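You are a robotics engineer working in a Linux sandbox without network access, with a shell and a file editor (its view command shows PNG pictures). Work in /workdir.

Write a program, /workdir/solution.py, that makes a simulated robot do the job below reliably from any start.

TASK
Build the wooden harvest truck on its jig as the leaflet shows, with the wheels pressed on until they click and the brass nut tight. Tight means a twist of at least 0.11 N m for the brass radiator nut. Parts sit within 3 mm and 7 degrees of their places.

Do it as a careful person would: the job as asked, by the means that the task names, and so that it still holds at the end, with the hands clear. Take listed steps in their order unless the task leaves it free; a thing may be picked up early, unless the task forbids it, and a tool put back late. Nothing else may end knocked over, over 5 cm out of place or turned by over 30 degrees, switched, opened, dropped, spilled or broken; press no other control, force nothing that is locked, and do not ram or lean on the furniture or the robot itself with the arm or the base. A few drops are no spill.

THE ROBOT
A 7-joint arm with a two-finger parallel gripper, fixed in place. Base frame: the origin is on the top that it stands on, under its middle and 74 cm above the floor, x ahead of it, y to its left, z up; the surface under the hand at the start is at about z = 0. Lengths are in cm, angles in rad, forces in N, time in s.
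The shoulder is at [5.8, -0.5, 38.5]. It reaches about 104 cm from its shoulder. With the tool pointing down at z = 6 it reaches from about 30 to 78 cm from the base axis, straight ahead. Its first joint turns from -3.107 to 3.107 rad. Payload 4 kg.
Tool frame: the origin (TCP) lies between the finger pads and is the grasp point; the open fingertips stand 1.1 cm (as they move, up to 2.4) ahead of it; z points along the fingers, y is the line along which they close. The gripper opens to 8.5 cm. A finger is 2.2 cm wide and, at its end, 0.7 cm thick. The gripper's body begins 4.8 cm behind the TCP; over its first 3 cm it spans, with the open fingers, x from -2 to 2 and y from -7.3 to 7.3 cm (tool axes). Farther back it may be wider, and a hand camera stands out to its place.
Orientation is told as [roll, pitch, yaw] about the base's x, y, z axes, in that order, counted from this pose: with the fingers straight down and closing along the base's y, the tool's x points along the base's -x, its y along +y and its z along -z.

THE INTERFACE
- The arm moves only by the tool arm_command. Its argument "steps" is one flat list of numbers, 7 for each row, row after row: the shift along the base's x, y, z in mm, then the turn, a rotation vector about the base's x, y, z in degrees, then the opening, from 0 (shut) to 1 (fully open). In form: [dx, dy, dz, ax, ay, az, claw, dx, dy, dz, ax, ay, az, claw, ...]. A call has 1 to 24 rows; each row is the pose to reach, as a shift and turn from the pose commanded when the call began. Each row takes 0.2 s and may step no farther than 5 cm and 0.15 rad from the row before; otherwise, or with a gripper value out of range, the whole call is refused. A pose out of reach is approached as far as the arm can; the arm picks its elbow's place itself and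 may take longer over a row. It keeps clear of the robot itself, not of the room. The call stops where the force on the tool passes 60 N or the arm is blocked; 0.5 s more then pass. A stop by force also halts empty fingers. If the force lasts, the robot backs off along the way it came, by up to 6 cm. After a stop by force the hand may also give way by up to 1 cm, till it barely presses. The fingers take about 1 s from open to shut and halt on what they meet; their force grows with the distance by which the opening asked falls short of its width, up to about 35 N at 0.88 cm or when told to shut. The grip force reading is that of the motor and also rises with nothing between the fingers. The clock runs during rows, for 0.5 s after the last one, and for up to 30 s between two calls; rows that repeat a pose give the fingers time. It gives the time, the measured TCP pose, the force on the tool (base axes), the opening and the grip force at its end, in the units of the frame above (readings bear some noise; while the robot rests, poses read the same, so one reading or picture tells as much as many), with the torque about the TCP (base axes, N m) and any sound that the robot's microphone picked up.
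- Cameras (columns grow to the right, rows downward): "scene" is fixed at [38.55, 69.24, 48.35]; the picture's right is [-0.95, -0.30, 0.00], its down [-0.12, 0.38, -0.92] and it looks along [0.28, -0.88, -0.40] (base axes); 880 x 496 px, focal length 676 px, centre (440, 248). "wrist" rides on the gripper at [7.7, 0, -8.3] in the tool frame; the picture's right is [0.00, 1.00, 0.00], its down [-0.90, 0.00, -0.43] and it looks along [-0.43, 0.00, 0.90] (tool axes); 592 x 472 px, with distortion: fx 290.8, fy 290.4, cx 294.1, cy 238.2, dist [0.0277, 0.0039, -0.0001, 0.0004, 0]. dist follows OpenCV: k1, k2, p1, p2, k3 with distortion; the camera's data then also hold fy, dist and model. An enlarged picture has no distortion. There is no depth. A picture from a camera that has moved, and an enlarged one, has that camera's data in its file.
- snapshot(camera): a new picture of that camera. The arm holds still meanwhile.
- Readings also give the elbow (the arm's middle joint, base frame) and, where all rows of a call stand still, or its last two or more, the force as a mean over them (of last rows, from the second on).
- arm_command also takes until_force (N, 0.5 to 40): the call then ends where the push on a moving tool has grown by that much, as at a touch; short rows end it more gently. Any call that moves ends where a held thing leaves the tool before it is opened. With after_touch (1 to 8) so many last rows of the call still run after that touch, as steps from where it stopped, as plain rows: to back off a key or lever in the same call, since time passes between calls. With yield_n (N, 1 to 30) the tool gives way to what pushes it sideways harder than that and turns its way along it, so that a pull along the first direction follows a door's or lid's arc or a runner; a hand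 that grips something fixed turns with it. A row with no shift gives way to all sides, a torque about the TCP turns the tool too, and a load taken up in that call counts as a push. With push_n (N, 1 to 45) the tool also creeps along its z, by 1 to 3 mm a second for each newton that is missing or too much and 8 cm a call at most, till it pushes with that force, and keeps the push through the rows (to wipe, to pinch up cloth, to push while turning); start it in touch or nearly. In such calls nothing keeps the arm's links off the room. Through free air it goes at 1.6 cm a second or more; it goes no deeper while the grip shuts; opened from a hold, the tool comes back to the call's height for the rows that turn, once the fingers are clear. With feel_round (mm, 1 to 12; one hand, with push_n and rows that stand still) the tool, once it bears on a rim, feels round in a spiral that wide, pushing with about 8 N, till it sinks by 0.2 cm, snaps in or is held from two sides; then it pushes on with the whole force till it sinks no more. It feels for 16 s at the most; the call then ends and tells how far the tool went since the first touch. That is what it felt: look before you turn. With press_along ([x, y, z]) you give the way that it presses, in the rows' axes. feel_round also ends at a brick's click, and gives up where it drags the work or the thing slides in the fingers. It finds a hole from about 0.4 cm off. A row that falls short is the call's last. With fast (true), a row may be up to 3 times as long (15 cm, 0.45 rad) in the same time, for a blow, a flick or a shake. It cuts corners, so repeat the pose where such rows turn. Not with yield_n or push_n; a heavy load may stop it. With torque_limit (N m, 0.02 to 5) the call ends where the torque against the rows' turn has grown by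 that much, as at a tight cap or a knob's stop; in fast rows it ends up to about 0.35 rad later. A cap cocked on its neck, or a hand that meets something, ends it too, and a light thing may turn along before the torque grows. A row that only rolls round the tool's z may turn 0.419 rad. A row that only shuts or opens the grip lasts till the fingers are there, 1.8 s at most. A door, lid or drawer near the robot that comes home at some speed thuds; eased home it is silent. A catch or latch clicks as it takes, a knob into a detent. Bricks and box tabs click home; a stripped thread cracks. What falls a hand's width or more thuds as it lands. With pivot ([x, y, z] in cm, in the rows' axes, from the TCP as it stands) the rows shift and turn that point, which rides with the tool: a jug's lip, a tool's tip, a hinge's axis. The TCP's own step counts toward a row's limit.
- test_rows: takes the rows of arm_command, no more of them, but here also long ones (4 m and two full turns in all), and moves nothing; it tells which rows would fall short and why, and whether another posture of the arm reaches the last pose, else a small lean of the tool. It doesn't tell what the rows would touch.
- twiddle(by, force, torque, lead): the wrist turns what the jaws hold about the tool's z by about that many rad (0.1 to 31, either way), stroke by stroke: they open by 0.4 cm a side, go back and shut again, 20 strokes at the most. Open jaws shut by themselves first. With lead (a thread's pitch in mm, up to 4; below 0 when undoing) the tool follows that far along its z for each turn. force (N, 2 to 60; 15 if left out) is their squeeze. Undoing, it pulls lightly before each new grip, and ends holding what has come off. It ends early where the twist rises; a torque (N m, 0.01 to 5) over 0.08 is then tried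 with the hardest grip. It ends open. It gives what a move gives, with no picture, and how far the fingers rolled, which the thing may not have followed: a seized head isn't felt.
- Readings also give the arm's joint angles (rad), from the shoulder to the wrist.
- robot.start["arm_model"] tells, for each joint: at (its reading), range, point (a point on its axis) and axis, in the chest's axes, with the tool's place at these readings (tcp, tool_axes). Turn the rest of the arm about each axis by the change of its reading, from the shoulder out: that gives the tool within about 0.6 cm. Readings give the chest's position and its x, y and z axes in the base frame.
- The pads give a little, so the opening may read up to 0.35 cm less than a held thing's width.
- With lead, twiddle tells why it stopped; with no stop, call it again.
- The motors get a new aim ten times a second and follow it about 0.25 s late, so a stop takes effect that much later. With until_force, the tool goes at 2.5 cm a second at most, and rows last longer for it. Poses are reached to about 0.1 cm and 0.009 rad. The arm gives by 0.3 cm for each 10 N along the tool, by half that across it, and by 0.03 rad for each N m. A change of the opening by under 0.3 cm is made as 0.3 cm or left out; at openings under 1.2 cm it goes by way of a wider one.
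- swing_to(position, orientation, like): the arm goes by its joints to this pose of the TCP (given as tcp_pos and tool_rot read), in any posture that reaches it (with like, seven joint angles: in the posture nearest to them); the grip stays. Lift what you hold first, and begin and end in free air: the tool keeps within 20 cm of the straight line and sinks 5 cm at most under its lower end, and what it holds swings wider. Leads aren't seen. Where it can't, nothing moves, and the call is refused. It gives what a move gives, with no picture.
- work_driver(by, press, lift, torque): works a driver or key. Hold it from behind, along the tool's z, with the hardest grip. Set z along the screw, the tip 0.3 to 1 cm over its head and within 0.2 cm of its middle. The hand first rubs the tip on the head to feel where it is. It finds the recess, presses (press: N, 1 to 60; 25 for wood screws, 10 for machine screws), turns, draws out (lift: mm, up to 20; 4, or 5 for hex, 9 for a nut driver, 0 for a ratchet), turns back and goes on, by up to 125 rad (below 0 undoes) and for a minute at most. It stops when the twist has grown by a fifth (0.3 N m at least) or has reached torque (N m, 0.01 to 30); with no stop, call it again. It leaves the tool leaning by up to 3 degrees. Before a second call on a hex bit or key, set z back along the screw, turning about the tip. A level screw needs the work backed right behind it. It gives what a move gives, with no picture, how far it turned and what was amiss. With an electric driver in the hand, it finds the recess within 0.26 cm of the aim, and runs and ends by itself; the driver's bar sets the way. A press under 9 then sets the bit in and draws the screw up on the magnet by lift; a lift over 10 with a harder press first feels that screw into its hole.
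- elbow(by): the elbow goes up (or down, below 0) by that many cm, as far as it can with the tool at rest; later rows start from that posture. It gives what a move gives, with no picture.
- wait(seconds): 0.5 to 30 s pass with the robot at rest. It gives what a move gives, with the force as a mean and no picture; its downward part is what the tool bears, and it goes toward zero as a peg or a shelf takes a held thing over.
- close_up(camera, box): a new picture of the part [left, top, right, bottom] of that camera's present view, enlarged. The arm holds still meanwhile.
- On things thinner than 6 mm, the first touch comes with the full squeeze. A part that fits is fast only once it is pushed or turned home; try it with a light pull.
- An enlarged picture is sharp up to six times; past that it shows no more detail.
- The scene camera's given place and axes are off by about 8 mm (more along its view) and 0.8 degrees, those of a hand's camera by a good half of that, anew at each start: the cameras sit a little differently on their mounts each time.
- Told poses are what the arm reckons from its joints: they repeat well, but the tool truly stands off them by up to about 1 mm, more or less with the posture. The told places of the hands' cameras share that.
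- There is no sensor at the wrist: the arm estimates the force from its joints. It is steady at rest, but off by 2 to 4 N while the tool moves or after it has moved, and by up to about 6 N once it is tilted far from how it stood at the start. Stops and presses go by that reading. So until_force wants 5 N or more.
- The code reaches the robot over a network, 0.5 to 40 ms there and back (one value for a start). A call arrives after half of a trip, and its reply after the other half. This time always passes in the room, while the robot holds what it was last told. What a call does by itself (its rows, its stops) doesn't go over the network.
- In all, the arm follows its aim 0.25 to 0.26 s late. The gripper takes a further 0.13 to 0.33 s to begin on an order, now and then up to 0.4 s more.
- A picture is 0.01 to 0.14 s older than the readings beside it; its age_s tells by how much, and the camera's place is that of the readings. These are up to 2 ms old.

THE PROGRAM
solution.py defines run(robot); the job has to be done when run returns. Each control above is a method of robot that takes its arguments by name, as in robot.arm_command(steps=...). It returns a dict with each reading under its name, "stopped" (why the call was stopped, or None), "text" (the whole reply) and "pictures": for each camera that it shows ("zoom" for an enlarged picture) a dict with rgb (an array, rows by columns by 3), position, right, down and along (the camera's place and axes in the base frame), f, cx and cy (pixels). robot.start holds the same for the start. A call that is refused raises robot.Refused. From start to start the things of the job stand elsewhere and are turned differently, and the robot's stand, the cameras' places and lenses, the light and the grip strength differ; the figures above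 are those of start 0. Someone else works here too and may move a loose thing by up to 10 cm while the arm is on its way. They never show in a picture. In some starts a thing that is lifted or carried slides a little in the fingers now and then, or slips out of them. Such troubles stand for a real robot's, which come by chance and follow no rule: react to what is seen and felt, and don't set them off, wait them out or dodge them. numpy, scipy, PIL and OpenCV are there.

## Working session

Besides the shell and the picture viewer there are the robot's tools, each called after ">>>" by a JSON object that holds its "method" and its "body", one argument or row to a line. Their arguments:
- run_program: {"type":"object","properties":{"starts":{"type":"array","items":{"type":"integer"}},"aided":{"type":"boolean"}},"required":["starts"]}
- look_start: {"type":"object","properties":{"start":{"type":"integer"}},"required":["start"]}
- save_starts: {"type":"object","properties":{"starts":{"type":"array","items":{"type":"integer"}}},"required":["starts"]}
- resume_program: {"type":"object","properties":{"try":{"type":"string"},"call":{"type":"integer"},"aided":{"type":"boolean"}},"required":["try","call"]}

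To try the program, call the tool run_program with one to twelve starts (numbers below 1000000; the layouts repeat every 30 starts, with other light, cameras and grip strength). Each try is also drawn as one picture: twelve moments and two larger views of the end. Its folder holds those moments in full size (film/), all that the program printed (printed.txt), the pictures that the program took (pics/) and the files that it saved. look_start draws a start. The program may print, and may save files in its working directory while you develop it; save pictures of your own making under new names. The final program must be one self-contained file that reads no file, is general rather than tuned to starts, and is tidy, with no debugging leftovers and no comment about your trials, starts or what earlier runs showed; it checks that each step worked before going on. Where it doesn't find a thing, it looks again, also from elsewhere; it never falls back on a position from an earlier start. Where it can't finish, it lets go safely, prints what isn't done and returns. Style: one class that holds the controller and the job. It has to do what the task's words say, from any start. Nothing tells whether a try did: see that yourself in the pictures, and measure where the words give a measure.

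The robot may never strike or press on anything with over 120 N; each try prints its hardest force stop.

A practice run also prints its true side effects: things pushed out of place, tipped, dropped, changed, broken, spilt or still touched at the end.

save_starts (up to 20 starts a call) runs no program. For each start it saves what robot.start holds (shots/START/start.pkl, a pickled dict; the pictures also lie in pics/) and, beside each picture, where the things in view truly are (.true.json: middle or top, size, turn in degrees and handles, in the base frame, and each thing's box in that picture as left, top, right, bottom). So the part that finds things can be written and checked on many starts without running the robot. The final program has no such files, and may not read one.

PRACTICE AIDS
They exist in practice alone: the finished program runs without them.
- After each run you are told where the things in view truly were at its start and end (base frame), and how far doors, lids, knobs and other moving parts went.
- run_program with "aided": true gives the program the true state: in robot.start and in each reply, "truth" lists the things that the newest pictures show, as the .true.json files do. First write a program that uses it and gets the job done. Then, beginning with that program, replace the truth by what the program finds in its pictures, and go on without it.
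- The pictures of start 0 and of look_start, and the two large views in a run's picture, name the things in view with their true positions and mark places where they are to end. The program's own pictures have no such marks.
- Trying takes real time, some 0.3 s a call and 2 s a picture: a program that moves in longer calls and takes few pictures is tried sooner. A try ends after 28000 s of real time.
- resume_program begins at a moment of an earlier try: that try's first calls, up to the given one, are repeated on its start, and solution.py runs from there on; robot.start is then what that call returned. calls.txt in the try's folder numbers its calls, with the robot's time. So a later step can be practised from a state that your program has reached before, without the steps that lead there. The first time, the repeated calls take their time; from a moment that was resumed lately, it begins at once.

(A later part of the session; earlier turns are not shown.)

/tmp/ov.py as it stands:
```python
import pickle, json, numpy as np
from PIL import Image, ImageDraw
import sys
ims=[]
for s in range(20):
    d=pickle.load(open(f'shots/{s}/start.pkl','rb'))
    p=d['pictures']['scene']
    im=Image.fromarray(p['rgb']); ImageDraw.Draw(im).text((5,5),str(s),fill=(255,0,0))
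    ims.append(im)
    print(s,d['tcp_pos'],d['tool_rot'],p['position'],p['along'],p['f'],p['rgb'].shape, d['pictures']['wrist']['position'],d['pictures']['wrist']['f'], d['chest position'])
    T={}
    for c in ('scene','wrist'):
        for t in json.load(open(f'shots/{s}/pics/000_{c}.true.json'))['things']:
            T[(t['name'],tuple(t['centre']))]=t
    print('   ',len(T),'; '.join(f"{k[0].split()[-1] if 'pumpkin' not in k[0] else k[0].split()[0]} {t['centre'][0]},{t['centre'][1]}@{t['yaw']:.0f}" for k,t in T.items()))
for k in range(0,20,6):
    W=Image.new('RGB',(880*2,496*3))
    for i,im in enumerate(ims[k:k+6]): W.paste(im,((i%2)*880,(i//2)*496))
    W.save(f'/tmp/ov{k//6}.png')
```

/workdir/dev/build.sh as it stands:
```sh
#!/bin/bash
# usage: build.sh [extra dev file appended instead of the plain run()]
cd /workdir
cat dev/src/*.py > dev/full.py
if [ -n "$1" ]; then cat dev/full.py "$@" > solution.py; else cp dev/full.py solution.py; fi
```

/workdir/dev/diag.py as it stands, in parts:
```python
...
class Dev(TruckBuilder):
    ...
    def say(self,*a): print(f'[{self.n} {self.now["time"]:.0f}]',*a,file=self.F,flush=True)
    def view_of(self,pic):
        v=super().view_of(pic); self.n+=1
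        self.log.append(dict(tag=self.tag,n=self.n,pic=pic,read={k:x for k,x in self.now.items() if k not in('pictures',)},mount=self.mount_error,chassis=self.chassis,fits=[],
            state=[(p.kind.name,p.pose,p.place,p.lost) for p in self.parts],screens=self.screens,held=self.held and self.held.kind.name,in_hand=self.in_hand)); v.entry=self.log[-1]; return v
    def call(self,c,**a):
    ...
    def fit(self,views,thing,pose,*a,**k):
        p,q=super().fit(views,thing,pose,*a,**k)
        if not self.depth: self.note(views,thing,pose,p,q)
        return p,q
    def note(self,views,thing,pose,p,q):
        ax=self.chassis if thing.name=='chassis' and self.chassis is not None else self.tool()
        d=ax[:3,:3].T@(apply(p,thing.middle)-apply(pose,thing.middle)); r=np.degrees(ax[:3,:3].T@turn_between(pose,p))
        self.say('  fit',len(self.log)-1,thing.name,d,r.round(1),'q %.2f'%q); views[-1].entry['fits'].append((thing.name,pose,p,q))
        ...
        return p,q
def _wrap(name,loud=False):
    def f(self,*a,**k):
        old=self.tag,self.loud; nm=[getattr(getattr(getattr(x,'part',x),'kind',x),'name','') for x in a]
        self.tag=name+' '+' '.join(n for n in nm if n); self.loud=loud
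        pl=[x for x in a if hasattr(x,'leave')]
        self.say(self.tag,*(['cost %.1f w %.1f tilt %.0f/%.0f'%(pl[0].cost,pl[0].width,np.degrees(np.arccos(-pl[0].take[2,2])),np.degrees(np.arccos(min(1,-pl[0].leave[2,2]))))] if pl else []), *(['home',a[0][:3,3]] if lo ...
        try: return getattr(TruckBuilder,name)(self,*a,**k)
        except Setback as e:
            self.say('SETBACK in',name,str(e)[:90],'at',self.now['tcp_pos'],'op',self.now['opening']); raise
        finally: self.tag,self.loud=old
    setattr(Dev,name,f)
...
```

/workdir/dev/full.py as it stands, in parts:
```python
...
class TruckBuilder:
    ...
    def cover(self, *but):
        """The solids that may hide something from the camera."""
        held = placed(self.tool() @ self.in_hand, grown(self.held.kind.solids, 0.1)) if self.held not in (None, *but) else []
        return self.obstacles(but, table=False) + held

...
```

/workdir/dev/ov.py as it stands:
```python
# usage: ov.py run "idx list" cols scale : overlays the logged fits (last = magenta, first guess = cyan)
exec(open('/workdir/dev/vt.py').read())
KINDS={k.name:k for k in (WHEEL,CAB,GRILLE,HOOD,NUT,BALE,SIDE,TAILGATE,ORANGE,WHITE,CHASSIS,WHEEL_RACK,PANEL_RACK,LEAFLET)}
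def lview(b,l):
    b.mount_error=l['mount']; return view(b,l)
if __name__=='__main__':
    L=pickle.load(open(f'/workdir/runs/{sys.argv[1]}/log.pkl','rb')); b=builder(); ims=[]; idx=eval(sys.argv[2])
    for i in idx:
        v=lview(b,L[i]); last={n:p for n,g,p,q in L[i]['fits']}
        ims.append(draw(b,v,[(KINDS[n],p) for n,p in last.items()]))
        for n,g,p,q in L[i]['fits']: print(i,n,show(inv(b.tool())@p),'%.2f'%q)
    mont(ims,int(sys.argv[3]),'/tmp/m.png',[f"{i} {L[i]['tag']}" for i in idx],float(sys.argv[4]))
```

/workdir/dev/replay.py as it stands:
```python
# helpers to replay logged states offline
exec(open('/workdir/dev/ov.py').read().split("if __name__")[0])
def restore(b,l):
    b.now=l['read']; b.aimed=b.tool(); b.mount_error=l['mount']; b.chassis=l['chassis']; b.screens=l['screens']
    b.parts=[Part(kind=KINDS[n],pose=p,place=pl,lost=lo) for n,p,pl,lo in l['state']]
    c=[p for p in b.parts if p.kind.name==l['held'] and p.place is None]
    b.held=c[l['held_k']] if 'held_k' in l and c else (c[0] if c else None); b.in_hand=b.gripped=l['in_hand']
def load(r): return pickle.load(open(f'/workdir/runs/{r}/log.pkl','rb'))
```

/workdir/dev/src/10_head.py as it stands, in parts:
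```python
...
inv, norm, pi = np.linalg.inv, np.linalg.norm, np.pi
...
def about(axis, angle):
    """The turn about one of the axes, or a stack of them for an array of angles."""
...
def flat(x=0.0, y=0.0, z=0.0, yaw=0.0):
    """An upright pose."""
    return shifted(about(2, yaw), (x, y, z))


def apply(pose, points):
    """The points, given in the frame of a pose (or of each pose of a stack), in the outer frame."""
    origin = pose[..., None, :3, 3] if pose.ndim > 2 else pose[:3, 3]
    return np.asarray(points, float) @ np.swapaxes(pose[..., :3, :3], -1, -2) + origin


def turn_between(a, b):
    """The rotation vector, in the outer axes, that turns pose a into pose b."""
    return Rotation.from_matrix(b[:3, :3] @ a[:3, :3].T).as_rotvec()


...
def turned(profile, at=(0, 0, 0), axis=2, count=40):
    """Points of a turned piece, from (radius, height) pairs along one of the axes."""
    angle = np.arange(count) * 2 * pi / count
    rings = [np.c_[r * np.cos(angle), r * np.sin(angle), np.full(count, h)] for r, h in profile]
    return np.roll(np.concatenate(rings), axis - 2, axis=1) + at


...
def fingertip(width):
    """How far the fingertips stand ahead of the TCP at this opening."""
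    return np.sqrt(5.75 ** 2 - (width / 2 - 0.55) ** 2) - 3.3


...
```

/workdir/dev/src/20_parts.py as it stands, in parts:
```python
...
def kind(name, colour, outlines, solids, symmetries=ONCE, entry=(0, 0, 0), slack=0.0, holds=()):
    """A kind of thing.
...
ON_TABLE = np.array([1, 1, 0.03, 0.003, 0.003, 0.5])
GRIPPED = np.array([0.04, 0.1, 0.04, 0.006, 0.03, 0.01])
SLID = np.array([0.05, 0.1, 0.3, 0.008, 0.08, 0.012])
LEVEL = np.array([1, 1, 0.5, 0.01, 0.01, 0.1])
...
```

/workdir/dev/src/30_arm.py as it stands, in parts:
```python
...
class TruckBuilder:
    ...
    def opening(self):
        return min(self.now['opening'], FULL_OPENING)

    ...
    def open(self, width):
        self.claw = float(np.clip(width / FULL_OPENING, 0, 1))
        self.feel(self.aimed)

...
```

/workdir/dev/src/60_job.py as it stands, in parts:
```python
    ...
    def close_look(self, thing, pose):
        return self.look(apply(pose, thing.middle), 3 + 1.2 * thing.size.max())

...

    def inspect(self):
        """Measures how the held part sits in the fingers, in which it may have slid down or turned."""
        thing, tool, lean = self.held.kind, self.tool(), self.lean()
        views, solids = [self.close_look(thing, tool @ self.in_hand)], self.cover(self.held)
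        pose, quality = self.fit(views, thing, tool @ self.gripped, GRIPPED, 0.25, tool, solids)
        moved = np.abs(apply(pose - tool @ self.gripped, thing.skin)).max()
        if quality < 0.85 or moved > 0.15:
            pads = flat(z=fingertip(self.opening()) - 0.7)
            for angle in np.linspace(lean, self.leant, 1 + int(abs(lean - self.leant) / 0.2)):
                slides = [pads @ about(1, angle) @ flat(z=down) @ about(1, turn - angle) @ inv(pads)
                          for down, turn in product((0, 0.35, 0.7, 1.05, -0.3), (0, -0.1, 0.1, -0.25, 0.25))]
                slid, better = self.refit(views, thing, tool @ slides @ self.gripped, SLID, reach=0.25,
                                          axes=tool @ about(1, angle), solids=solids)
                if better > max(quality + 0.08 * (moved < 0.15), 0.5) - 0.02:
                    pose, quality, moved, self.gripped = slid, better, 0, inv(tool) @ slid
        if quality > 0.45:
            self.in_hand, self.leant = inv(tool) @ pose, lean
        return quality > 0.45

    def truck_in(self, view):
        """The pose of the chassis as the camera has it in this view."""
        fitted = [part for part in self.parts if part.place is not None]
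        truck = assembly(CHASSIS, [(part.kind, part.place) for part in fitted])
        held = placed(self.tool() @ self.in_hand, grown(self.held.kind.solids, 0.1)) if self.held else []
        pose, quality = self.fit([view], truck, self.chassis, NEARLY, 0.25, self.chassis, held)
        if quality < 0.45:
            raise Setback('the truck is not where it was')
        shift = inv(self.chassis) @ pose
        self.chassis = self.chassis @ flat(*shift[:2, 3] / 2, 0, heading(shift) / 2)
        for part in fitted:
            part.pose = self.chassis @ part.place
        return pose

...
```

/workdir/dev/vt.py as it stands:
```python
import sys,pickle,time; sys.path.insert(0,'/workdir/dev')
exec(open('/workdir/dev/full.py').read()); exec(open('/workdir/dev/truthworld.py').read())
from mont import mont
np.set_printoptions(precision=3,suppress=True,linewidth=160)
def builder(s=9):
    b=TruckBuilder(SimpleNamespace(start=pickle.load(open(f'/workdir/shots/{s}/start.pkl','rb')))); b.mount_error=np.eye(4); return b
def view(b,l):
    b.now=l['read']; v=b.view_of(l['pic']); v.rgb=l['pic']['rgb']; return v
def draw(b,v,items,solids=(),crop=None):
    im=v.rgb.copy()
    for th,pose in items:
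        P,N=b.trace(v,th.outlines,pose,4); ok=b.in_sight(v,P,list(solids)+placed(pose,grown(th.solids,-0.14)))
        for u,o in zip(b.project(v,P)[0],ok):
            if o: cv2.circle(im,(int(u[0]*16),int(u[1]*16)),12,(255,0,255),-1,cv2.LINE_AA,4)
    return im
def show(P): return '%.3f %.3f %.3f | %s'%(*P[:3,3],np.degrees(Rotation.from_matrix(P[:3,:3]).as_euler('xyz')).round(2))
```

```bash
cd /workdir; python - <<'EOF'
s=open('dev/src/60_job.py').read()
a=s.index('    def inspect(self):'); b=s.index('    def truck_in(self, view):')
new='''    def inspect(self):
        """Measures how the held part sits in the fingers, in which it may have slid down or turned."""
        thing, tool, lean = self.held.kind, self.tool(), self.lean()
        views, solids = [self.close_look(thing, tool @ self.in_hand)], self.cover(self.held)
        before, pads = tool @ self.gripped, flat(z=fingertip(self.opening()) - 0.7)
        pose, best = self.fit(views, thing, before, GRIPPED, 0.25, tool, solids)
        best += 0.07 - 0.3 * max(np.abs(apply(pose - before, thing.skin)).max() - 0.1, 0)
        moves = [(down, 0) for down in (0.3, 0.6, 0.9, 1.2, -0.3)] + list(product((0, 0.5), (-0.06, 0.06, -0.2, 0.2)))
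        for angle, (down, turn) in product(np.linspace(lean, self.leant, 1 + int(abs(lean - self.leant) / 0.2)), moves):
            if best < 0.95:
                axes = tool @ pads @ about(1, angle)
                slid, score = self.fit(views, thing, axes @ flat(z=down) @ about(1, turn) @ inv(axes) @ before, SLID, 0.25, axes, solids)
                score -= norm(turn_between(before, slid))
                if score > max(best, 0.5):
                    pose, best, self.gripped = slid, score, inv(tool) @ slid
        if best > 0.5:
            self.in_hand, self.leant = inv(tool) @ pose, lean
        return best > 0.5

'''
open('dev/src/60_job.py','w').write(s[:a]+new+s[b:])
s=open('dev/src/20_parts.py').read()
s=s.replace('SLID = np.array([0.05, 0.1, 0.3, 0.008, 0.08, 0.012])','SLID = np.array([0.03, 0.1, 0.3, 0.006, 0.015, 0.01])').replace('GRIPPED = np.array([0.04, 0.1, 0.04, 0.006, 0.03, 0.01])','GRIPPED = np.array([0.04, 0.1, 0.04, 0.006, 0.015, 0.01])')
open('dev/src/20_parts.py','w').write(s)
EOF
dev/build.sh dev/diag.py; (python dev/slide_test.py grille,side,tailgate v > /tmp/a.txt &  python dev/slide_test.py "cab,hood,bale,nut,wheel,white pumpkin,orange pumpkin" > /tmp/b.txt; wait); cat /tmp/a.txt /tmp/b.txt
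```

```text
013_start3 60 grille turn 0.00 lat 0.16 ver 0.17 True
013_start3 106 tailgate turn 0.00 lat 0.18 ver 0.27 True
014_start1 63 grille turn 0.00 lat 0.15 ver 0.16 True
014_start1 64 grille turn 0.00 lat 0.15 ver 0.31 True
014_start1 66 grille turn 0.00 lat 0.16 ver 0.32 True
014_start1 116 side turn 0.00 lat 0.19 ver 0.23 True
014_start1 118 side turn 0.00 lat 0.18 ver 0.24 True
014_start1 123 side turn 0.00 lat 0.19 ver 0.17 True
014_start2 62 grille turn 0.00 lat 0.16 ver 0.24 True
014_start4 63 grille turn 0.00 lat 0.14 ver 0.13 True
014_start4 134 side turn 0.00 lat 0.21 ver 0.20 True
014_start12 103 side turn 0.00 lat 0.21 ver 0.24 True
014_start12 105 side turn 0.00 lat 0.20 ver 0.22 True
014_start12 110 side turn 0.00 lat 0.21 ver 0.23 True
014_start12 111 side turn 0.00 lat 0.20 ver 0.38 True
014_start9 100 side turn 0.00 lat 0.24 ver 0.24 True
014_start9 101 side turn 0.00 lat 0.19 ver 0.19 True
014_start9 103 side turn 0.00 lat 0.16 ver 0.17 True
014_start9 108 side turn 0.00 lat 0.20 ver 0.23 True
014_start9 109 side turn 0.00 lat 0.22 ver 0.22 True
014_start9 111 side turn 0.00 lat 0.19 ver 0.36 True
014_start13 104 side turn 0.00 lat 0.19 ver 0.19 True
014_start13 105 side turn 0.00 lat 0.22 ver 0.21 True
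014_start13 107 side none 0.00 lat 0.01 ver 0.36 True
014_start13 107 side slide 1.05 lat 0.01 ver 0.36 True
014_start13 107 side turn 0.00 lat 0.22 ver 0.22 True
014_start13 114 side turn 0.00 lat 0.18 ver 0.19 True
014_start13 115 side turn 0.00 lat 0.20 ver 0.22 True
014_start13 122 tailgate turn 0.00 lat 0.21 ver 0.35 True
014_start14 111 side turn 0.00 lat 0.21 ver 0.22 True
014_start14 112 side turn 0.00 lat 0.21 ver 0.26 True
014_start14 114 side turn 0.00 lat 0.47 ver 0.92 True
014_start14 120 side turn 0.00 lat 0.21 ver 0.26 True
014_start14 122 side turn 0.00 lat 0.20 ver 0.35 True
014_start14 127 tailgate turn 0.00 lat 0.14 ver 0.11 True
013_start6 96 side turn 0.00 lat 0.23 ver 0.26 True
013_start6 100 side turn 0.00 lat 0.18 ver 0.22 True
013_start6 107 tailgate turn 0.00 lat 0.16 ver 0.16 True
('grille', 'none') 25 median lat 0.03 ver 0.03 lat>.14: 0 ver>.25: 0 unseen 0
('grille', 'slide') 25 median lat 0.03 ver 0.04 lat>.14: 0 ver>.25: 0 unseen 0
('grille', 'turn') 25 median lat 0.12 ver 0.14 lat>.14: 6 ver>.25: 2 unseen 0
('side', 'none') 41 median lat 0.02 ver 0.03 lat>.14: 0 ver>.25: 1 unseen 0
('side', 'slide') 41 median lat 0.02 ver 0.04 lat>.14: 0 ver>.25: 1 unseen 0
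('side', 'turn') 41 median lat 0.19 ver 0.20 lat>.14: 26 ver>.25: 7 unseen 0
('tailgate', 'none') 19 median lat 0.03 ver 0.06 lat>.14: 0 ver>.25: 0 unseen 0
('tailgate', 'slide') 19 median lat 0.04 ver 0.09 lat>.14: 0 ver>.25: 0 unseen 0
('tailgate', 'turn') 19 median lat 0.11 ver 0.12 lat>.14: 4 ver>.25: 2 unseen 0
('wheel', 'none') 29 median lat 0.02 ver 0.01 lat>.14: 0 ver>.25: 0 unseen 0
('wheel', 'slide') 29 median lat 0.02 ver 0.01 lat>.14: 0 ver>.25: 0 unseen 0
('wheel', 'turn') 29 median lat 0.02 ver 0.02 lat>.14: 0 ver>.25: 0 unseen 0
('cab', 'none') 28 median lat 0.03 ver 0.06 lat>.14: 0 ver>.25: 0 unseen 0
('cab', 'slide') 28 median lat 0.03 ver 0.07 lat>.14: 0 ver>.25: 1 unseen 0
('cab', 'turn') 28 median lat 0.04 ver 0.08 lat>.14: 2 ver>.25: 2 unseen 0
('hood', 'none') 27 median lat 0.03 ver 0.03 lat>.14: 0 ver>.25: 0 unseen 0
('hood', 'slide') 27 median lat 0.03 ver 0.03 lat>.14: 0 ver>.25: 0 unseen 0
('hood', 'turn') 27 median lat 0.03 ver 0.06 lat>.14: 0 ver>.25: 0 unseen 0
('nut', 'none') 28 median lat 0.02 ver 0.05 lat>.14: 0 ver>.25: 0 unseen 0
('nut', 'slide') 28 median lat 0.03 ver 0.08 lat>.14: 6 ver>.25: 2 unseen 0
('nut', 'turn') 28 median lat 0.03 ver 0.06 lat>.14: 0 ver>.25: 0 unseen 0
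('bale', 'none') 24 median lat 0.04 ver 0.02 lat>.14: 0 ver>.25: 0 unseen 0
('bale', 'slide') 24 median lat 0.04 ver 0.02 lat>.14: 0 ver>.25: 0 unseen 0
('bale', 'turn') 24 median lat 0.03 ver 0.06 lat>.14: 0 ver>.25: 0 unseen 0
('orange pumpkin', 'none') 14 median lat 0.02 ver 0.04 lat>.14: 0 ver>.25: 0 unseen 0
('orange pumpkin', 'slide') 14 median lat 0.02 ver 0.06 lat>.14: 0 ver>.25: 0 unseen 0
('orange pumpkin', 'turn') 14 median lat 0.07 ver 0.06 lat>.14: 0 ver>.25: 0 unseen 0
('white pumpkin', 'none') 17 median lat 0.02 ver 0.04 lat>.14: 0 ver>.25: 0 unseen 0
('white pumpkin', 'slide') 17 median lat 0.03 ver 0.06 lat>.14: 0 ver>.25: 0 unseen 0
('white pumpkin', 'turn') 17 median lat 0.08 ver 0.06 lat>.14: 0 ver>.25: 0 unseen 0
```

```bash
cd /workdir; sed -i 's/best += 0.07 - 0.3 \* max(/best += 0.07 - 0.8 * max(/' dev/src/60_job.py; python - <<'EOF'
s=open('/workdir/dev/diag.py').read()
s=s.replace("held=self.held and self.held.kind.name,","held=self.held and self.held.kind.name,held_k=self.held and [p for p in self.parts if p.kind is self.held.kind and p.place is None].index(self.held),")
s=s.replace("""    def note(self""","""    def inspect(self):
        old=self.in_hand; self.depth+=1; ok=super().inspect(); self.depth-=1; th=self.held.kind
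        self.say('  inspect',len(self.log)-1,th.name,apply(self.in_hand-old,th.middle),np.degrees(turn_between(old,self.in_hand)).round(1),'' if ok else 'UNSEEN')
        self.log[-1]['fits'].append((th.name,self.tool()@old,self.tool()@self.in_hand,float(ok))); return ok
    def note(self""")
s=s.replace("def _wrap(","_print=print\ndef print(*a,**k):\n    if 'file' not in k and a and a[0] in ('PROUD','MISS'): k['file']=Dev.F\n    _print(*a,**k)\ndef _wrap(")
open('/workdir/dev/diag.py','w').write(s)
EOF
dev/build.sh dev/diag.py; python dev/slide_test.py nut
```

```text
('nut', 'none') 28 median lat 0.02 ver 0.05 lat>.14: 0 ver>.25: 0 unseen 0
('nut', 'slide') 28 median lat 0.03 ver 0.08 lat>.14: 2 ver>.25: 2 unseen 0
('nut', 'turn') 28 median lat 0.03 ver 0.06 lat>.14: 0 ver>.25: 0 unseen 0
```

>>> {"method": "run_program", "body": {
  "starts": [4,12],
  "aided": true
}}

```text
start 4: the program ran to its end; ended at 1000 s after 557 calls; force stops 0; side effects: none; picture: runs/016_start4/film.png
truly, at the start (base frame, cm): teal truck hood middle [83.0, -26.1, 1.7], turned 11.0 degrees; teal truck cab middle [91.4, -6.2, 3.3], turned 167.0 degrees; slatted truck side middle [31.5, -13.0, 2.7], turned -171.0 degrees; slatted truck side middle [32.1, -16.7, 2.7], turned -171.0 degrees; cream truck tailgate middle [30.9, -9.2, 2.6], turned -81.0 degrees; silver truck grille middle [30.3, -5.5, 2.9], turned -81.0 degrees; little hay bale middle [51.4, -25.3, 0.8], turned -65.0 degrees; orange wooden pumpkin middle [19.8, -11.4, 2.0], turned 46.0 degrees; white wooden pumpkin middle [7.1, -17.5, 2.0], turned -62.0 degrees; wooden truck wheel middle [75.9, 4.3, 3.3], turned -169.0 degrees; wooden truck wheel middle [76.6, 0.4, 3.3], turned -169.0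 degrees; wooden truck wheel middle [77.4, -3.6, 3.3], turned -169.0 degrees; wooden truck wheel middle [78.1, -7.5, 3.3], turned -169.0 degrees; brass radiator nut middle [85.1, 3.0, 0.9], turned 146.0 degrees; wooden truck chassis middle [53.1, -12.0, 5.6], turned 180.0 degrees; wheel holder middle [77.1, -1.6, 0.7], turned -169.0 degrees
truly, at the end (base frame, cm): teal truck hood middle [60.2, -11.9, 5.9], turned 180.0 degrees; teal truck cab middle [85.2, -14.0, 2.9], turned -178.0 degrees; slatted truck side middle [46.7, -9.6, 5.1], turned -179.0 degrees; slatted truck side middle [46.8, -14.5, 5.1], turned -180.0 degrees; cream truck tailgate middle [42.0, -12.1, 5.0], turned -180.0 degrees; silver truck grille middle [64.0, -12.0, 5.3], turned 180.0 degrees; little hay bale middle [46.7, -12.1, 5.0], turned 0.0 degrees; orange wooden pumpkin middle [48.7, -12.0, 7.8], turned -29.0 degrees; white wooden pumpkin middle [43.3, -21.8, 1.8], turned -137.0 degrees; wooden truck wheel middle [60.5, -16.1, 3.5], turned -180.0 degrees; wooden truck wheel middle [60.4, -7.8, 3.5], turned -180.0 degrees; wooden truck wheel middle [46.2, -7.9, 3.5], turned 0.0 degrees; brass radiator nut middle [61.4, -12.0, 8.5], turned 65.0 degrees; wheel holder middle [77.1, -1.6, 0.7], turned -169.0 degrees
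the held thing left the tool; the commanded pose is now the measured one
the cab is not where it was
the cab was not gripped
the cab was not gripped
the cab was not gripped
the cab was not gripped
the cab was not gripped
the cab was not gripped
the cab was not gripped
IMPASSE the cab could not be fitted
the held thing left the tool; the commanded pose is now the measured one
the white pumpkin was not found
IMPASSE no white pumpkin

start 12: the program ran to its end; ended at 763 s after 481 calls; force stops 0; side effects: none; picture: runs/016_start12/film.png
truly, at the start (base frame, cm): teal truck hood middle [39.7, -6.6, 1.7], turned -51.0 degrees; teal truck cab middle [27.7, -3.8, 3.3], turned 12.0 degrees; slatted truck side middle [72.6, 38.7, 2.7], turned 43.0 degrees; slatted truck side middle [70.0, 41.5, 2.7], turned 43.0 degrees; cream truck tailgate middle [75.2, 35.9, 2.6], turned 133.0 degrees; silver truck grille middle [77.7, 33.1, 2.9], turned 133.0 degrees; little hay bale middle [49.7, 28.5, 0.8], turned -65.0 degrees; orange wooden pumpkin middle [81.7, 53.0, 2.0], turned 121.0 degrees; white wooden pumpkin middle [54.2, 44.6, 2.0], turned -163.0 degrees; wooden truck wheel middle [37.8, 4.0, 3.3], turned 47.0 degrees; wooden truck wheel middle [34.9, 6.7, 3.3], turned 47.0 degrees; wooden truck wheel middle [32.0, 9.5, 3.3], turned 47.0 degrees; wooden truck wheel middle [29.1, 12.2, 3.3], turned 47.0 degrees; brass radiator nut middle [42.0, 23.1, 0.9], turned -145.0 degrees; wooden truck chassis middle [53.0, 20.4, 5.6], turned 45.0 degrees; truck leaflet middle [26.1, 31.4, 13.3], turned 46.0 degrees
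truly, at the end (base frame, cm): teal truck hood middle [47.9, 15.4, 5.9], turned 46.0 degrees; teal truck cab middle [52.3, 19.7, 7.5], turned 45.0 degrees; slatted truck side middle [59.2, 23.2, 5.1], turned 45.0 degrees; slatted truck side middle [55.7, 26.6, 5.1], turned 45.0 degrees; cream truck tailgate middle [60.8, 28.3, 5.0], turned -135.0 degrees; silver truck grille middle [45.2, 12.7, 5.3], turned 45.0 degrees; little hay bale middle [57.5, 24.9, 5.0], turned -135.0 degrees; orange wooden pumpkin middle [56.1, 23.5, 7.8], turned 17.0 degrees; white wooden pumpkin middle [58.9, 26.3, 7.8], turned 150.0 degrees; wooden truck wheel middle [44.9, 18.1, 3.5], turned -135.0 degrees; wooden truck wheel middle [54.9, 28.2, 3.5], turned -135.0 degrees; wooden truck wheel middle [50.7, 12.3, 3.5], turned 45.0 degrees; wooden truck wheel middle [60.8, 22.3, 3.5], turned 45.0 degrees; brass radiator nut middle [48.8, 17.5, 8.7], turned 144.0 degrees; wooden truck chassis middle [53.0, 20.4, 5.6], turned 45.0 degrees; rail holder middle [73.9, 37.3, 0.9], turned 43.0 degrees
the nut is not where it was
the nut is not in its place
the nut was not found
IMPASSE no nut
solution.py:1288: RuntimeWarning: invalid value encountered in arccos
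  self.say(self.tag,*(['cost %.1f w %.1f tilt %.0f/%.0f'%(pl[0].cost,pl[0].width,np.degrees(np.arccos(-pl[0].take[2,2])),np.degrees(np.arccos(min(1,-pl[0].leave[2,2]))))] if pl else []), *(['home',a[0][:3,3]] if loud and len(a) and np.shape(a[0])==(4,4) else []))
```

```bash
cd /workdir/runs; grep -n "pick cab" -A14 016_start4/diag.txt | cut -c1-160 | head -48; grep -n "pick white" -A22 016_start4/diag.txt | cut -c1-160 | head -30;  grep -n "screw_nut" -B6 -A12 016_start12/diag.txt | cut -c1-200; grep -h "PROUD\|MISS" 016_start*/diag.txt | tr '\n' ';'
```

```text
103:[163 281] pick cab cost 2.4 w 5.8 tilt 32/32
104-[168 287]   fit 52 cab [ 0.37 -0.44  0.15] [-0.   0.2 -0. ] q 1.00
105-[170 290]   fit 53 cab [-0.01  0.02 -0.  ] [-0.  -0.1  0. ] q 1.00
106-[175 297]   inspect 54 cab [ 0.01 -0.06 -0.03] [ 0.  -0.  -0.4] 
107-[175 297] insert cab cost 1.0 w 5.8 tilt 32/32
108-[176 300]     swing_to [ 83.87 -12.54  12.54] F [-2.3  2.2 -1.6] op 2.51 stopped: the held thing left the tool; the commanded pose is now the measured one
109-[176 300] SETBACK in insert the held thing left the tool; the commanded pose is now the measured one at [83.87, -12.54, 12.54] op 2.51
110-[176 300] recover 
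111-[182 308]   find 55 cab 85.34 -15.94 0.01|-0.0 0.1 -0.8 0.73
112-[183 308]   fit 56 cab [ 0.63 -0.61  0.28] [ 38.7  -0.  -81.4] q 0.66
113-[183 308]   TRUTH teal truck cab [85.2, -16.4, 2.9] yaw 179.0 tilt 90 [0.0, 5.8]
114:[183 308] pick cab cost 1.7 w 5.8 tilt 16/16
115-[187 315]   fit 57 cab [ 0.33 -0.35  0.18] [ 0.  -0.1 -0.1] q 0.50
116-[187 315] SETBACK in pick the cab is not where it was at [83.46, -15.93, 12.4] op 7.45
117-[187 315] recover 
118-[193 322]   find 58 cab 85.49 -16.70 0.01|-0.1 -0.0 178.6 0.49
119-[194 322]   fit 59 cab [ 0.02 -1.21 -0.03] [ 39.3  -0.3 -81.7] q 0.64
120-[194 322]   TRUTH teal truck cab [85.2, -16.4, 2.9] yaw 179.0 tilt 90 [0.0, 5.8]
121:[194 322] pick cab cost 1.8 w 5.8 tilt 16/16
122-[198 329]   fit 60 cab [-0.17 -0.38 -0.  ] [ 0.  0. -0.] q 0.69
123-[200 331]   fit 61 cab [0.   0.02 0.01] [ 0.  -0.  -0.1] q 0.64
124-[203 336] SETBACK in pick the cab was not gripped at [84.47, -16.1, 5.6] op 7.45
125-[203 336] recover 
126-[209 344]   find 62 cab 85.45 -15.69 0.01|-0.1 -0.0 178.5 0.66
127-[210 344]   fit 63 cab [ 0.41 -0.38  0.15] [ 39.2   0.1 -82.5] q 0.62
128-[210 344]   TRUTH teal truck cab [85.2, -16.0, 2.9] yaw 180.0 tilt 90 [0.0, 5.8]
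129:[210 344] pick cab cost 1.8 w 5.8 tilt 16/16
130-[214 350]   fit 64 cab [-0.2  -0.38 -0.02] [0. 0. 0.] q 0.62
131-[216 353]   fit 65 cab [ 0.01  0.03 -0.03] [0.  0.2 0. ] q 0.65
132-[219 358] SETBACK in pick the cab was not gripped at [84.42, -15.68, 5.61] op 7.45
133-[219 358] recover 
134-[225 365]   find 66 cab 85.46 -15.33 0.01|-0.1 -0.0 178.6 0.66
135-[226 365]   fit 67 cab [ 0.41 -0.39  0.15] [ 39.2   0.1 -82.5] q 0.62
136-[226 365]   TRUTH teal truck cab [85.2, -15.7, 2.9] yaw 180.0 tilt 90 [0.0, 5.8]
137:[226 365] pick cab cost 1.8 w 5.8 tilt 16/16
138-[230 372]   fit 68 cab [-0.19 -0.39 -0.02] [-0.  0.  0.] q 0.68
139-[232 375]   fit 69 cab [-0.01  0.03 -0.01] [0. 0. 0.] q 0.63
140-[235 381] SETBACK in pick the cab was not gripped at [84.46, -15.32, 5.7] op 7.45
141-[235 381] recover 
142-[241 388]   find 70 cab 85.38 -14.94 0.01|0.0 0.1 0.1 0.73
143-[242 388]   fit 71 cab [ 0.58 -0.31  0.24] [-38.9  -0.1  80.9] q 0.63
144-[242 388]   TRUTH teal truck cab [85.3, -15.3, 2.9] yaw -180.0 tilt 90 [0.0, 5.8]
145:[242 388] pick cab cost 1.8 w 5.8 tilt 16/16
146-[246 395]   fit 72 cab [-0.25 -0.41 -0.04] [ 0. -0. -0.] q 0.69
147-[248 397]   fit 73 cab [ 0.09  0.06 -0.01] [-0.   0.2  0. ] q 0.65
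148-[251 402] SETBACK in pick the cab was not gripped at [84.56, -15.0, 5.69] op 7.45
149-[251 402] recover 
150-[257 409]   find 74 cab 85.43 -15.28 0.01|0.0 0.0 0.6 0.53
316:[531 959] pick white pumpkin cost 1.9 w 3.5 tilt 24/24
317-[535 966]   fit 164 white pumpkin [-0.01 -0.36 -0.01] [ 0. -0. -0.] q 0.86
318-[537 968]   fit 165 white pumpkin [ 0.03  0.06 -0.04] [ 0. -0. -0.] q 0.87
319-[542 974]   inspect 166 white pumpkin [ 0.02 -0.08  0.  ] [ 0.2 -0.8 -0.1] 
320-[542 974] insert white pumpkin cost 0.7 w 3.6 tilt 23/23
321-[543 977]     swing_to [ 33.78 -21.68   9.81] F [ 0.7  0.  -1.5] op 0.0 stopped: the held thing left the tool; the commanded pose is now the measured one
322-[543 977] SETBACK in insert the held thing left the tool; the commanded pose is now the measured one at [33.78, -21.68, 9.81] op 0.0
323-[543 977] recover 
324-[552 992]   find 168 white pumpkin 43.28 -21.37 0.00|0.0 -0.0 -180.0 0.38
325-[553 992]   fit 169 white pumpkin [-0.03 -0.14 -0.01] [-0. -0. -0.] q 0.52
326-[556 998]   TRUTH teal truck cab [85.2, -14.0, 2.9] yaw -178.0 tilt 90 [0.0, 5.8]
327-[556 998]   TRUTH orange wooden pumpkin [48.7, -12.0, 7.8] yaw -29.0 tilt 0 [5.8, 9.7]
328-[556 998]   TRUTH white wooden pumpkin [43.3, -21.8, 1.8] yaw -137.0 tilt 85 [-0.3, 4.0]
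329-[557 1000] END real 1135 s chassis 53.36 -12.19 4.20|-0.0 -0.0 -179.5
169-[282 466]   inspect 89 nut [ 0.02  0.   -0.02] [ 0.  -0.2 -0. ] 
170-[282 466] insert nut cost 0.2 w 2.1 tilt 0/0
171-[286 472]   inspect 90 nut [-0.01  0.    0.01] [-0.   0.1 -0. ] 
172-[287 472]   fit 91 chassis [0.01 0.01 0.07] [ 0.  -0.1 -0.1] q 0.80
173-[289 474]   inspect 92 nut [ 0.  0. -0.] [-0.  -0.1 -0. ] 
174-[290 474]   fit 93 chassis [-0.02  0.04  0.1 ] [ 0.1 -0.  -0. ] q 0.78
175:[291 475] screw_nut  home [47.06 14.52  7.7 ]
176-[292 478]     arm_command [47.11 14.46 10.84] F [ 3.   1.7 -4.1] op 2.08 
177-[293 502]     twiddle [46.94 14.34 11.04] F [ 1.5  0.8 -0.8] op 0.0 fingers rolled: 5.061 / strokes: 2 / stopped: the grip shut on nothing
178-[294 503]     arm_command [46.92 14.32 11.27] F [ 1.2  0.4 -0.8] op 0.0 
179-[295 505]     twiddle [46.91 14.31 11.26] F [ 1.2  0.4 -0.7] op 0.0 fingers rolled: 0.0 / strokes: 0 / stopped: the jaws are shut, and hold nothing
180-[296 507]     twiddle [46.91 14.31 11.26] F [ 1.4  0.3 -0.7] op 0.0 fingers rolled: 0.0 / strokes: 0 / stopped: the jaws are shut, and hold nothing
181-[297 509]     twiddle [46.91 14.31 11.26] F [ 1.3  0.4 -0.7] op 0.0 fingers rolled: 0.0 / strokes: 0 / stopped: the jaws are shut, and hold nothing
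182-[298 511]     twiddle [46.91 14.31 11.26] F [ 1.3  0.3 -0.6] op 0.0 fingers rolled: 0.0 / strokes: 0 / stopped: the jaws are shut, and hold nothing
183-[301 514]   fit 94 chassis [ 0.02 -0.04  0.04] [ 0.1 -0.  -0.5] q 0.84
184-[301 514]   fit 94 nut [0. 0. 0.] [0. 0. 0.] q 0.00
185-MISS nut [0. 0. 0.] 0.0
186-[301 514] SETBACK in insert the nut is not in its place at [46.86, 14.29, 18.34] op 2.6
187-[301 514] recover 
MISS wheel [0.04 0.04 0.03] 0.93;MISS wheel [0.04 0.03 0.03] 0.89;MISS wheel [0.05 0.05 0.05] 0.84;MISS wheel [0.05 0.05 0.06] 0.87;PROUD cab -0.05 -0.1;MISS cab [0.05 0.03 0.06] 1.0;PROUD grille 0.37 0.33;MISS grille [0.09 0.1  0.04] 0.84;PROUD hood 0.15 0.1;MISS hood [0.04 0.06 0.18] 0.95;MISS nut [0. 0. 0.] 0.0;PROUD bale -0.03 -0.11;MISS bale [0.01 0.05 0.07] 1.0;PROUD side 0.54 0.55;MISS side [0.04 0.02 0.16] 0.61;PROUD side 0.58 0.55;MISS side [0.04 0.02 0.02] 0.66;PROUD tailgate 0.54 0.55;MISS tailgate [0.04 0.02 0.02] 1.0;PROUD orange pumpkin 0.62 0.71;MISS orange pumpkin [0.01 0.03 0.04] 0.9;PROUD white pumpkin 0.59 0.59;MISS white pumpkin [0.02 0.01 0.01] 0.82;MISS wheel [0.01 0.06 0.06] 0.96;MISS wheel [0.01 0.09 0.11] 0.95;MISS wheel [0.   0.08 0.07] 0.92;MISS wheel [0.01 0.08 0.07] 0.87;PROUD grille 0.16 0.16;MISS grille [0.01 0.01 0.01] 0.93;PROUD hood 0.24 0.43;MISS hood [0.05 0.09 0.05] 0.88;MISS nut [0.01 0.01 0.11] 0.86;PROUD bale 0.49 0.5;MISS bale [0.04 0.01 0.07] 1.0;PROUD side 0.56 0.55;MISS side [0.01 0.04 0.03] 0.55;PROUD side 0.54 0.55;MISS side [0.01 0.03 0.07] 0.56;PROUD tailgate 0.55 0.55;MISS tailgate [0.09 0.05 0.03] 0.9;PROUD orange pumpkin 0.05 -0.1;MISS orange pumpkin [0.03 0.04 0.06] 0.8;
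```

```bash
cd /workdir/runs; for r in 010_start6 013_start6 013_start3 014_start* 016_start*; do [ -f $r/diag.txt ] && grep -A6 "screw_nut" $r/diag.txt | grep "screw_nut\|twiddle\|arm_command" | sed 's/fingers rolled//; s/stopped: the twist at the wrist rose to the torque asked for/TIGHT/; s/strokes//; s/^\[[0-9 ]*\] *//; s/arm_command/cmd/; s/twiddle/tw/' | cut -c1-90 | tr '\n' '|' | sed "s/^/$r /; s/  */ /g"; echo; done | grep -v '^$'; grep -n "twiddle" 016_start12/calls.txt | head -3; grep -n "twiddle" 016_start4/calls.txt | head -3
```

```text
010_start6 screw_nut home [39.84 7.52 10.36]|cmd [39.83 7.47 11.05] F [ 1. -1. 1.6] op 2.03 stopped in row 14: the force on the too|tw [39.94 7.56 10.78] F [ 1.9 -0.9 1.7] op 3.19 time: 489.0 / tcp_pos: [39.94, 7.56, 10.|
013_start6 screw_nut home [39.96 7.45 10.52]|cmd [39.94 7.46 11.15] F [ 1.3 0.8 -0.8] op 2.07 |tw [39.85 7.54 10.91] F [ 0.3 -2.8 0.7] op 3.19 : 16.057 / : 6|tw [39.86 7.6 10.67] F [ 1.4 -1.3 0.8] op 3.19 : 15.708 / : 6|tw [39.89 7.63 10.53] F [ 0.3 -2.7 2.3] op 3.19 : 5.934 / : 4 / TIGHT|
013_start3 screw_nut home [51.95 34.89 10.35]|cmd [51.99 34.87 11. ] F [0.4 0.3 0.3] op 2.09 |tw [51.78 34.88 10.59] F [ 0.2 0. -0.7] op 3.16 : 17.977 / : 6|tw [51.93 34.89 10.33] F [ 1.5 0.7 -0.2] op 3.16 : 16.057 / : 6|tw [52.03 34.81 10.25] F [-0.7 -0.1 -1.6] op 3.16 : 3.368 / : 4 / TIGHT|
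014_start1 screw_nut home [56.28 -9.34 10.21]|cmd [56.23 -9.34 10.84] F [-0.3 0.2 2.2] op 2.08 |tw [56.08 -9.51 10.55] F [0.7 0.3 0.2] op 3.15 : 17.453 / : 6|tw [56.08 -9.49 10.24] F [-0.2 -0.1 1.8] op 3.15 : 15.533 / : 6|tw [56.02 -9.53 10.17] F [ 1.5 -1.2 2.1] op 3.2 : 4.712 / : 4 / TIGHT|
014_start12 screw_nut home [47.1 14.59 10.24]|cmd [47.08 14.57 10.84] F [-0.5 0.6 -0.8] op 2.08 |tw [47. 14.66 10.54] F [ 0.4 -0.9 -1.4] op 3.19 : 17.977 / : 6|tw [47.02 14.65 10.4 ] F [ 1.1 -0.4 0.3] op 3.19 : 15.708 / : 6|tw [47.02 14.7 10.35] F [ 0.1 0.8 -0.2] op 3.19 : 4.555 / : 4 / TIGHT|
014_start13 screw_nut home [56.41 32.92 10.32]|cmd [56.38 32.97 10.97] F [-0.1 -2.5 -1.8] op 2.08 |tw [56.47 32.91 10.69] F [-0.6 -1.6 -0.3] op 3.2 : 16.581 / : 6|tw [56.45 32.86 10.49] F [-0.5 -2.8 -0.8] op 3.2 : 15.708 / : 6|tw [56.45 32.67 10.37] F [-1.1 -2.2 -0.2] op 3.2 : 5.166 / : 4 / TIGHT|
014_start14 screw_nut home [56.41 -7.08 10.23]|cmd [56.41 -7.04 10.87] F [ 0.4 -3.8 -2.1] op 2.07 |tw [56.37 -6.98 10.55] F [-0.5 -5.5 -0.3] op 3.16 : 17.802 / : 6|tw [56.45 -7. 10.23] F [ 0.3 -1.9 -1. ] op 3.16 : 15.708 / : 6|tw [56.41 -6.98 10.14] F [ 0.7 -4.4 -1.8] op 3.16 : 4.276 / : 4 / TIGHT|
014_start5 screw_nut home [ 63.23 -16.55 10.45]|cmd [ 63.18 -16.54 11.03] F [ 0.9 -1.4 -1.3] op 2.03 |tw [ 63.34 -16.58 10.88] F [-1. -0.9 -0.9] op 3.17 : 16.93 / : 6|tw [ 63.32 -16.51 10.73] F [0.8 0.2 0. ] op 3.17 : 15.708 / : 6|tw [ 63.25 -16.56 10.59] F [-0.4 -0.5 -0.8] op 3.2 : 5.166 / : 4 / TIGHT|
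014_start9 screw_nut home [47.1 7.47 10.29]|cmd [47.09 7.49 10.94] F [-0.9 0.1 -0.6] op 2.08 |tw [47.02 7.54 10.63] F [ 0.9 -1.2 -1.3] op 3.19 : 15.184 / : 6|tw [47.03 7.56 10.39] F [0. 1.6 0.5] op 3.19 : 15.708 / : 6|tw [47.09 7.56 10.32] F [0. 1.3 1.3] op 3.19 : 6.964 / : 5 / TIGHT|
016_start12 screw_nut home [47.06 14.52 7.7 ]|cmd [47.11 14.46 10.84] F [ 3. 1.7 -4.1] op 2.08 |tw [46.94 14.34 11.04] F [ 1.5 0.8 -0.8] op 0.0 : 5.061 / : 2 / stopped: the grip shut on|cmd [46.92 14.32 11.27] F [ 1.2 0.4 -0.8] op 0.0 |tw [46.91 14.31 11.26] F [ 1.2 0.4 -0.7] op 0.0 : 0.0 / : 0 / stopped: the jaws are shut,|tw [46.91 14.31 11.26] F [ 1.4 0.3 -0.7] op 0.0 : 0.0 / : 0 / stopped: the jaws are shut,|tw [46.91 14.31 11.26] F [ 1.3 0.4 -0.7] op 0.0 : 0.0 / : 0 / stopped: the jaws are shut,|
016_start4 screw_nut home [ 61.57 -11.94 7.58]|cmd [ 61.5 -11.91 10.75] F [-1.1 1.7 -0.9] op 2.09 |tw [ 61.57 -12.07 10.59] F [-1.1 1.7 -0.6] op 3.15 : 13.788 / : 5|cmd [ 61.54 -12.06 10.83] F [-1.6 1.9 -0.9] op 3.15 |tw [ 61.55 -12.21 10.64] F [-2.5 2.3 -1.1] op 3.15 : 15.708 / : 6|tw [ 61.51 -12.19 10.53] F [-2.1 1.7 -1.4] op 3.15 : 8.308 / : 5 / TIGHT|
293:293 502.0 s twiddle
295:295 504.7 s twiddle
296:296 506.7 s twiddle
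400:400 680.1 s twiddle
402:402 753.2 s twiddle
403:403 805.0 s twiddle
```

```bash
cd /workdir; python dev/ov.py 016_start12 "[87,88,90,91,92,93,94]" 4 0.75
```

```text
87 nut -0.049 -0.010 9.577 | [179.83  -0.05 119.99] 0.98
88 nut 0.010 -0.017 5.098 | [179.85  -0.02 119.99] 0.98
90 nut 0.053 0.005 2.542 | [179.88   0.08 120.  ] 1.00
91 chassis 5.895 5.870 9.311 | [179.76  -0.21  45.33] 0.80
92 nut 0.056 0.006 2.542 | [179.83   0.12 120.  ] 1.00
93 chassis 5.920 5.918 7.109 | [179.85  -0.18  45.32] 0.78
94 chassis 3.658 -7.789 14.117 | [-179.97   -0.07  -64.67] 0.84
94 nut 0.111 -0.290 10.707 | [179.94  -0.05  10.33] 0.00
```

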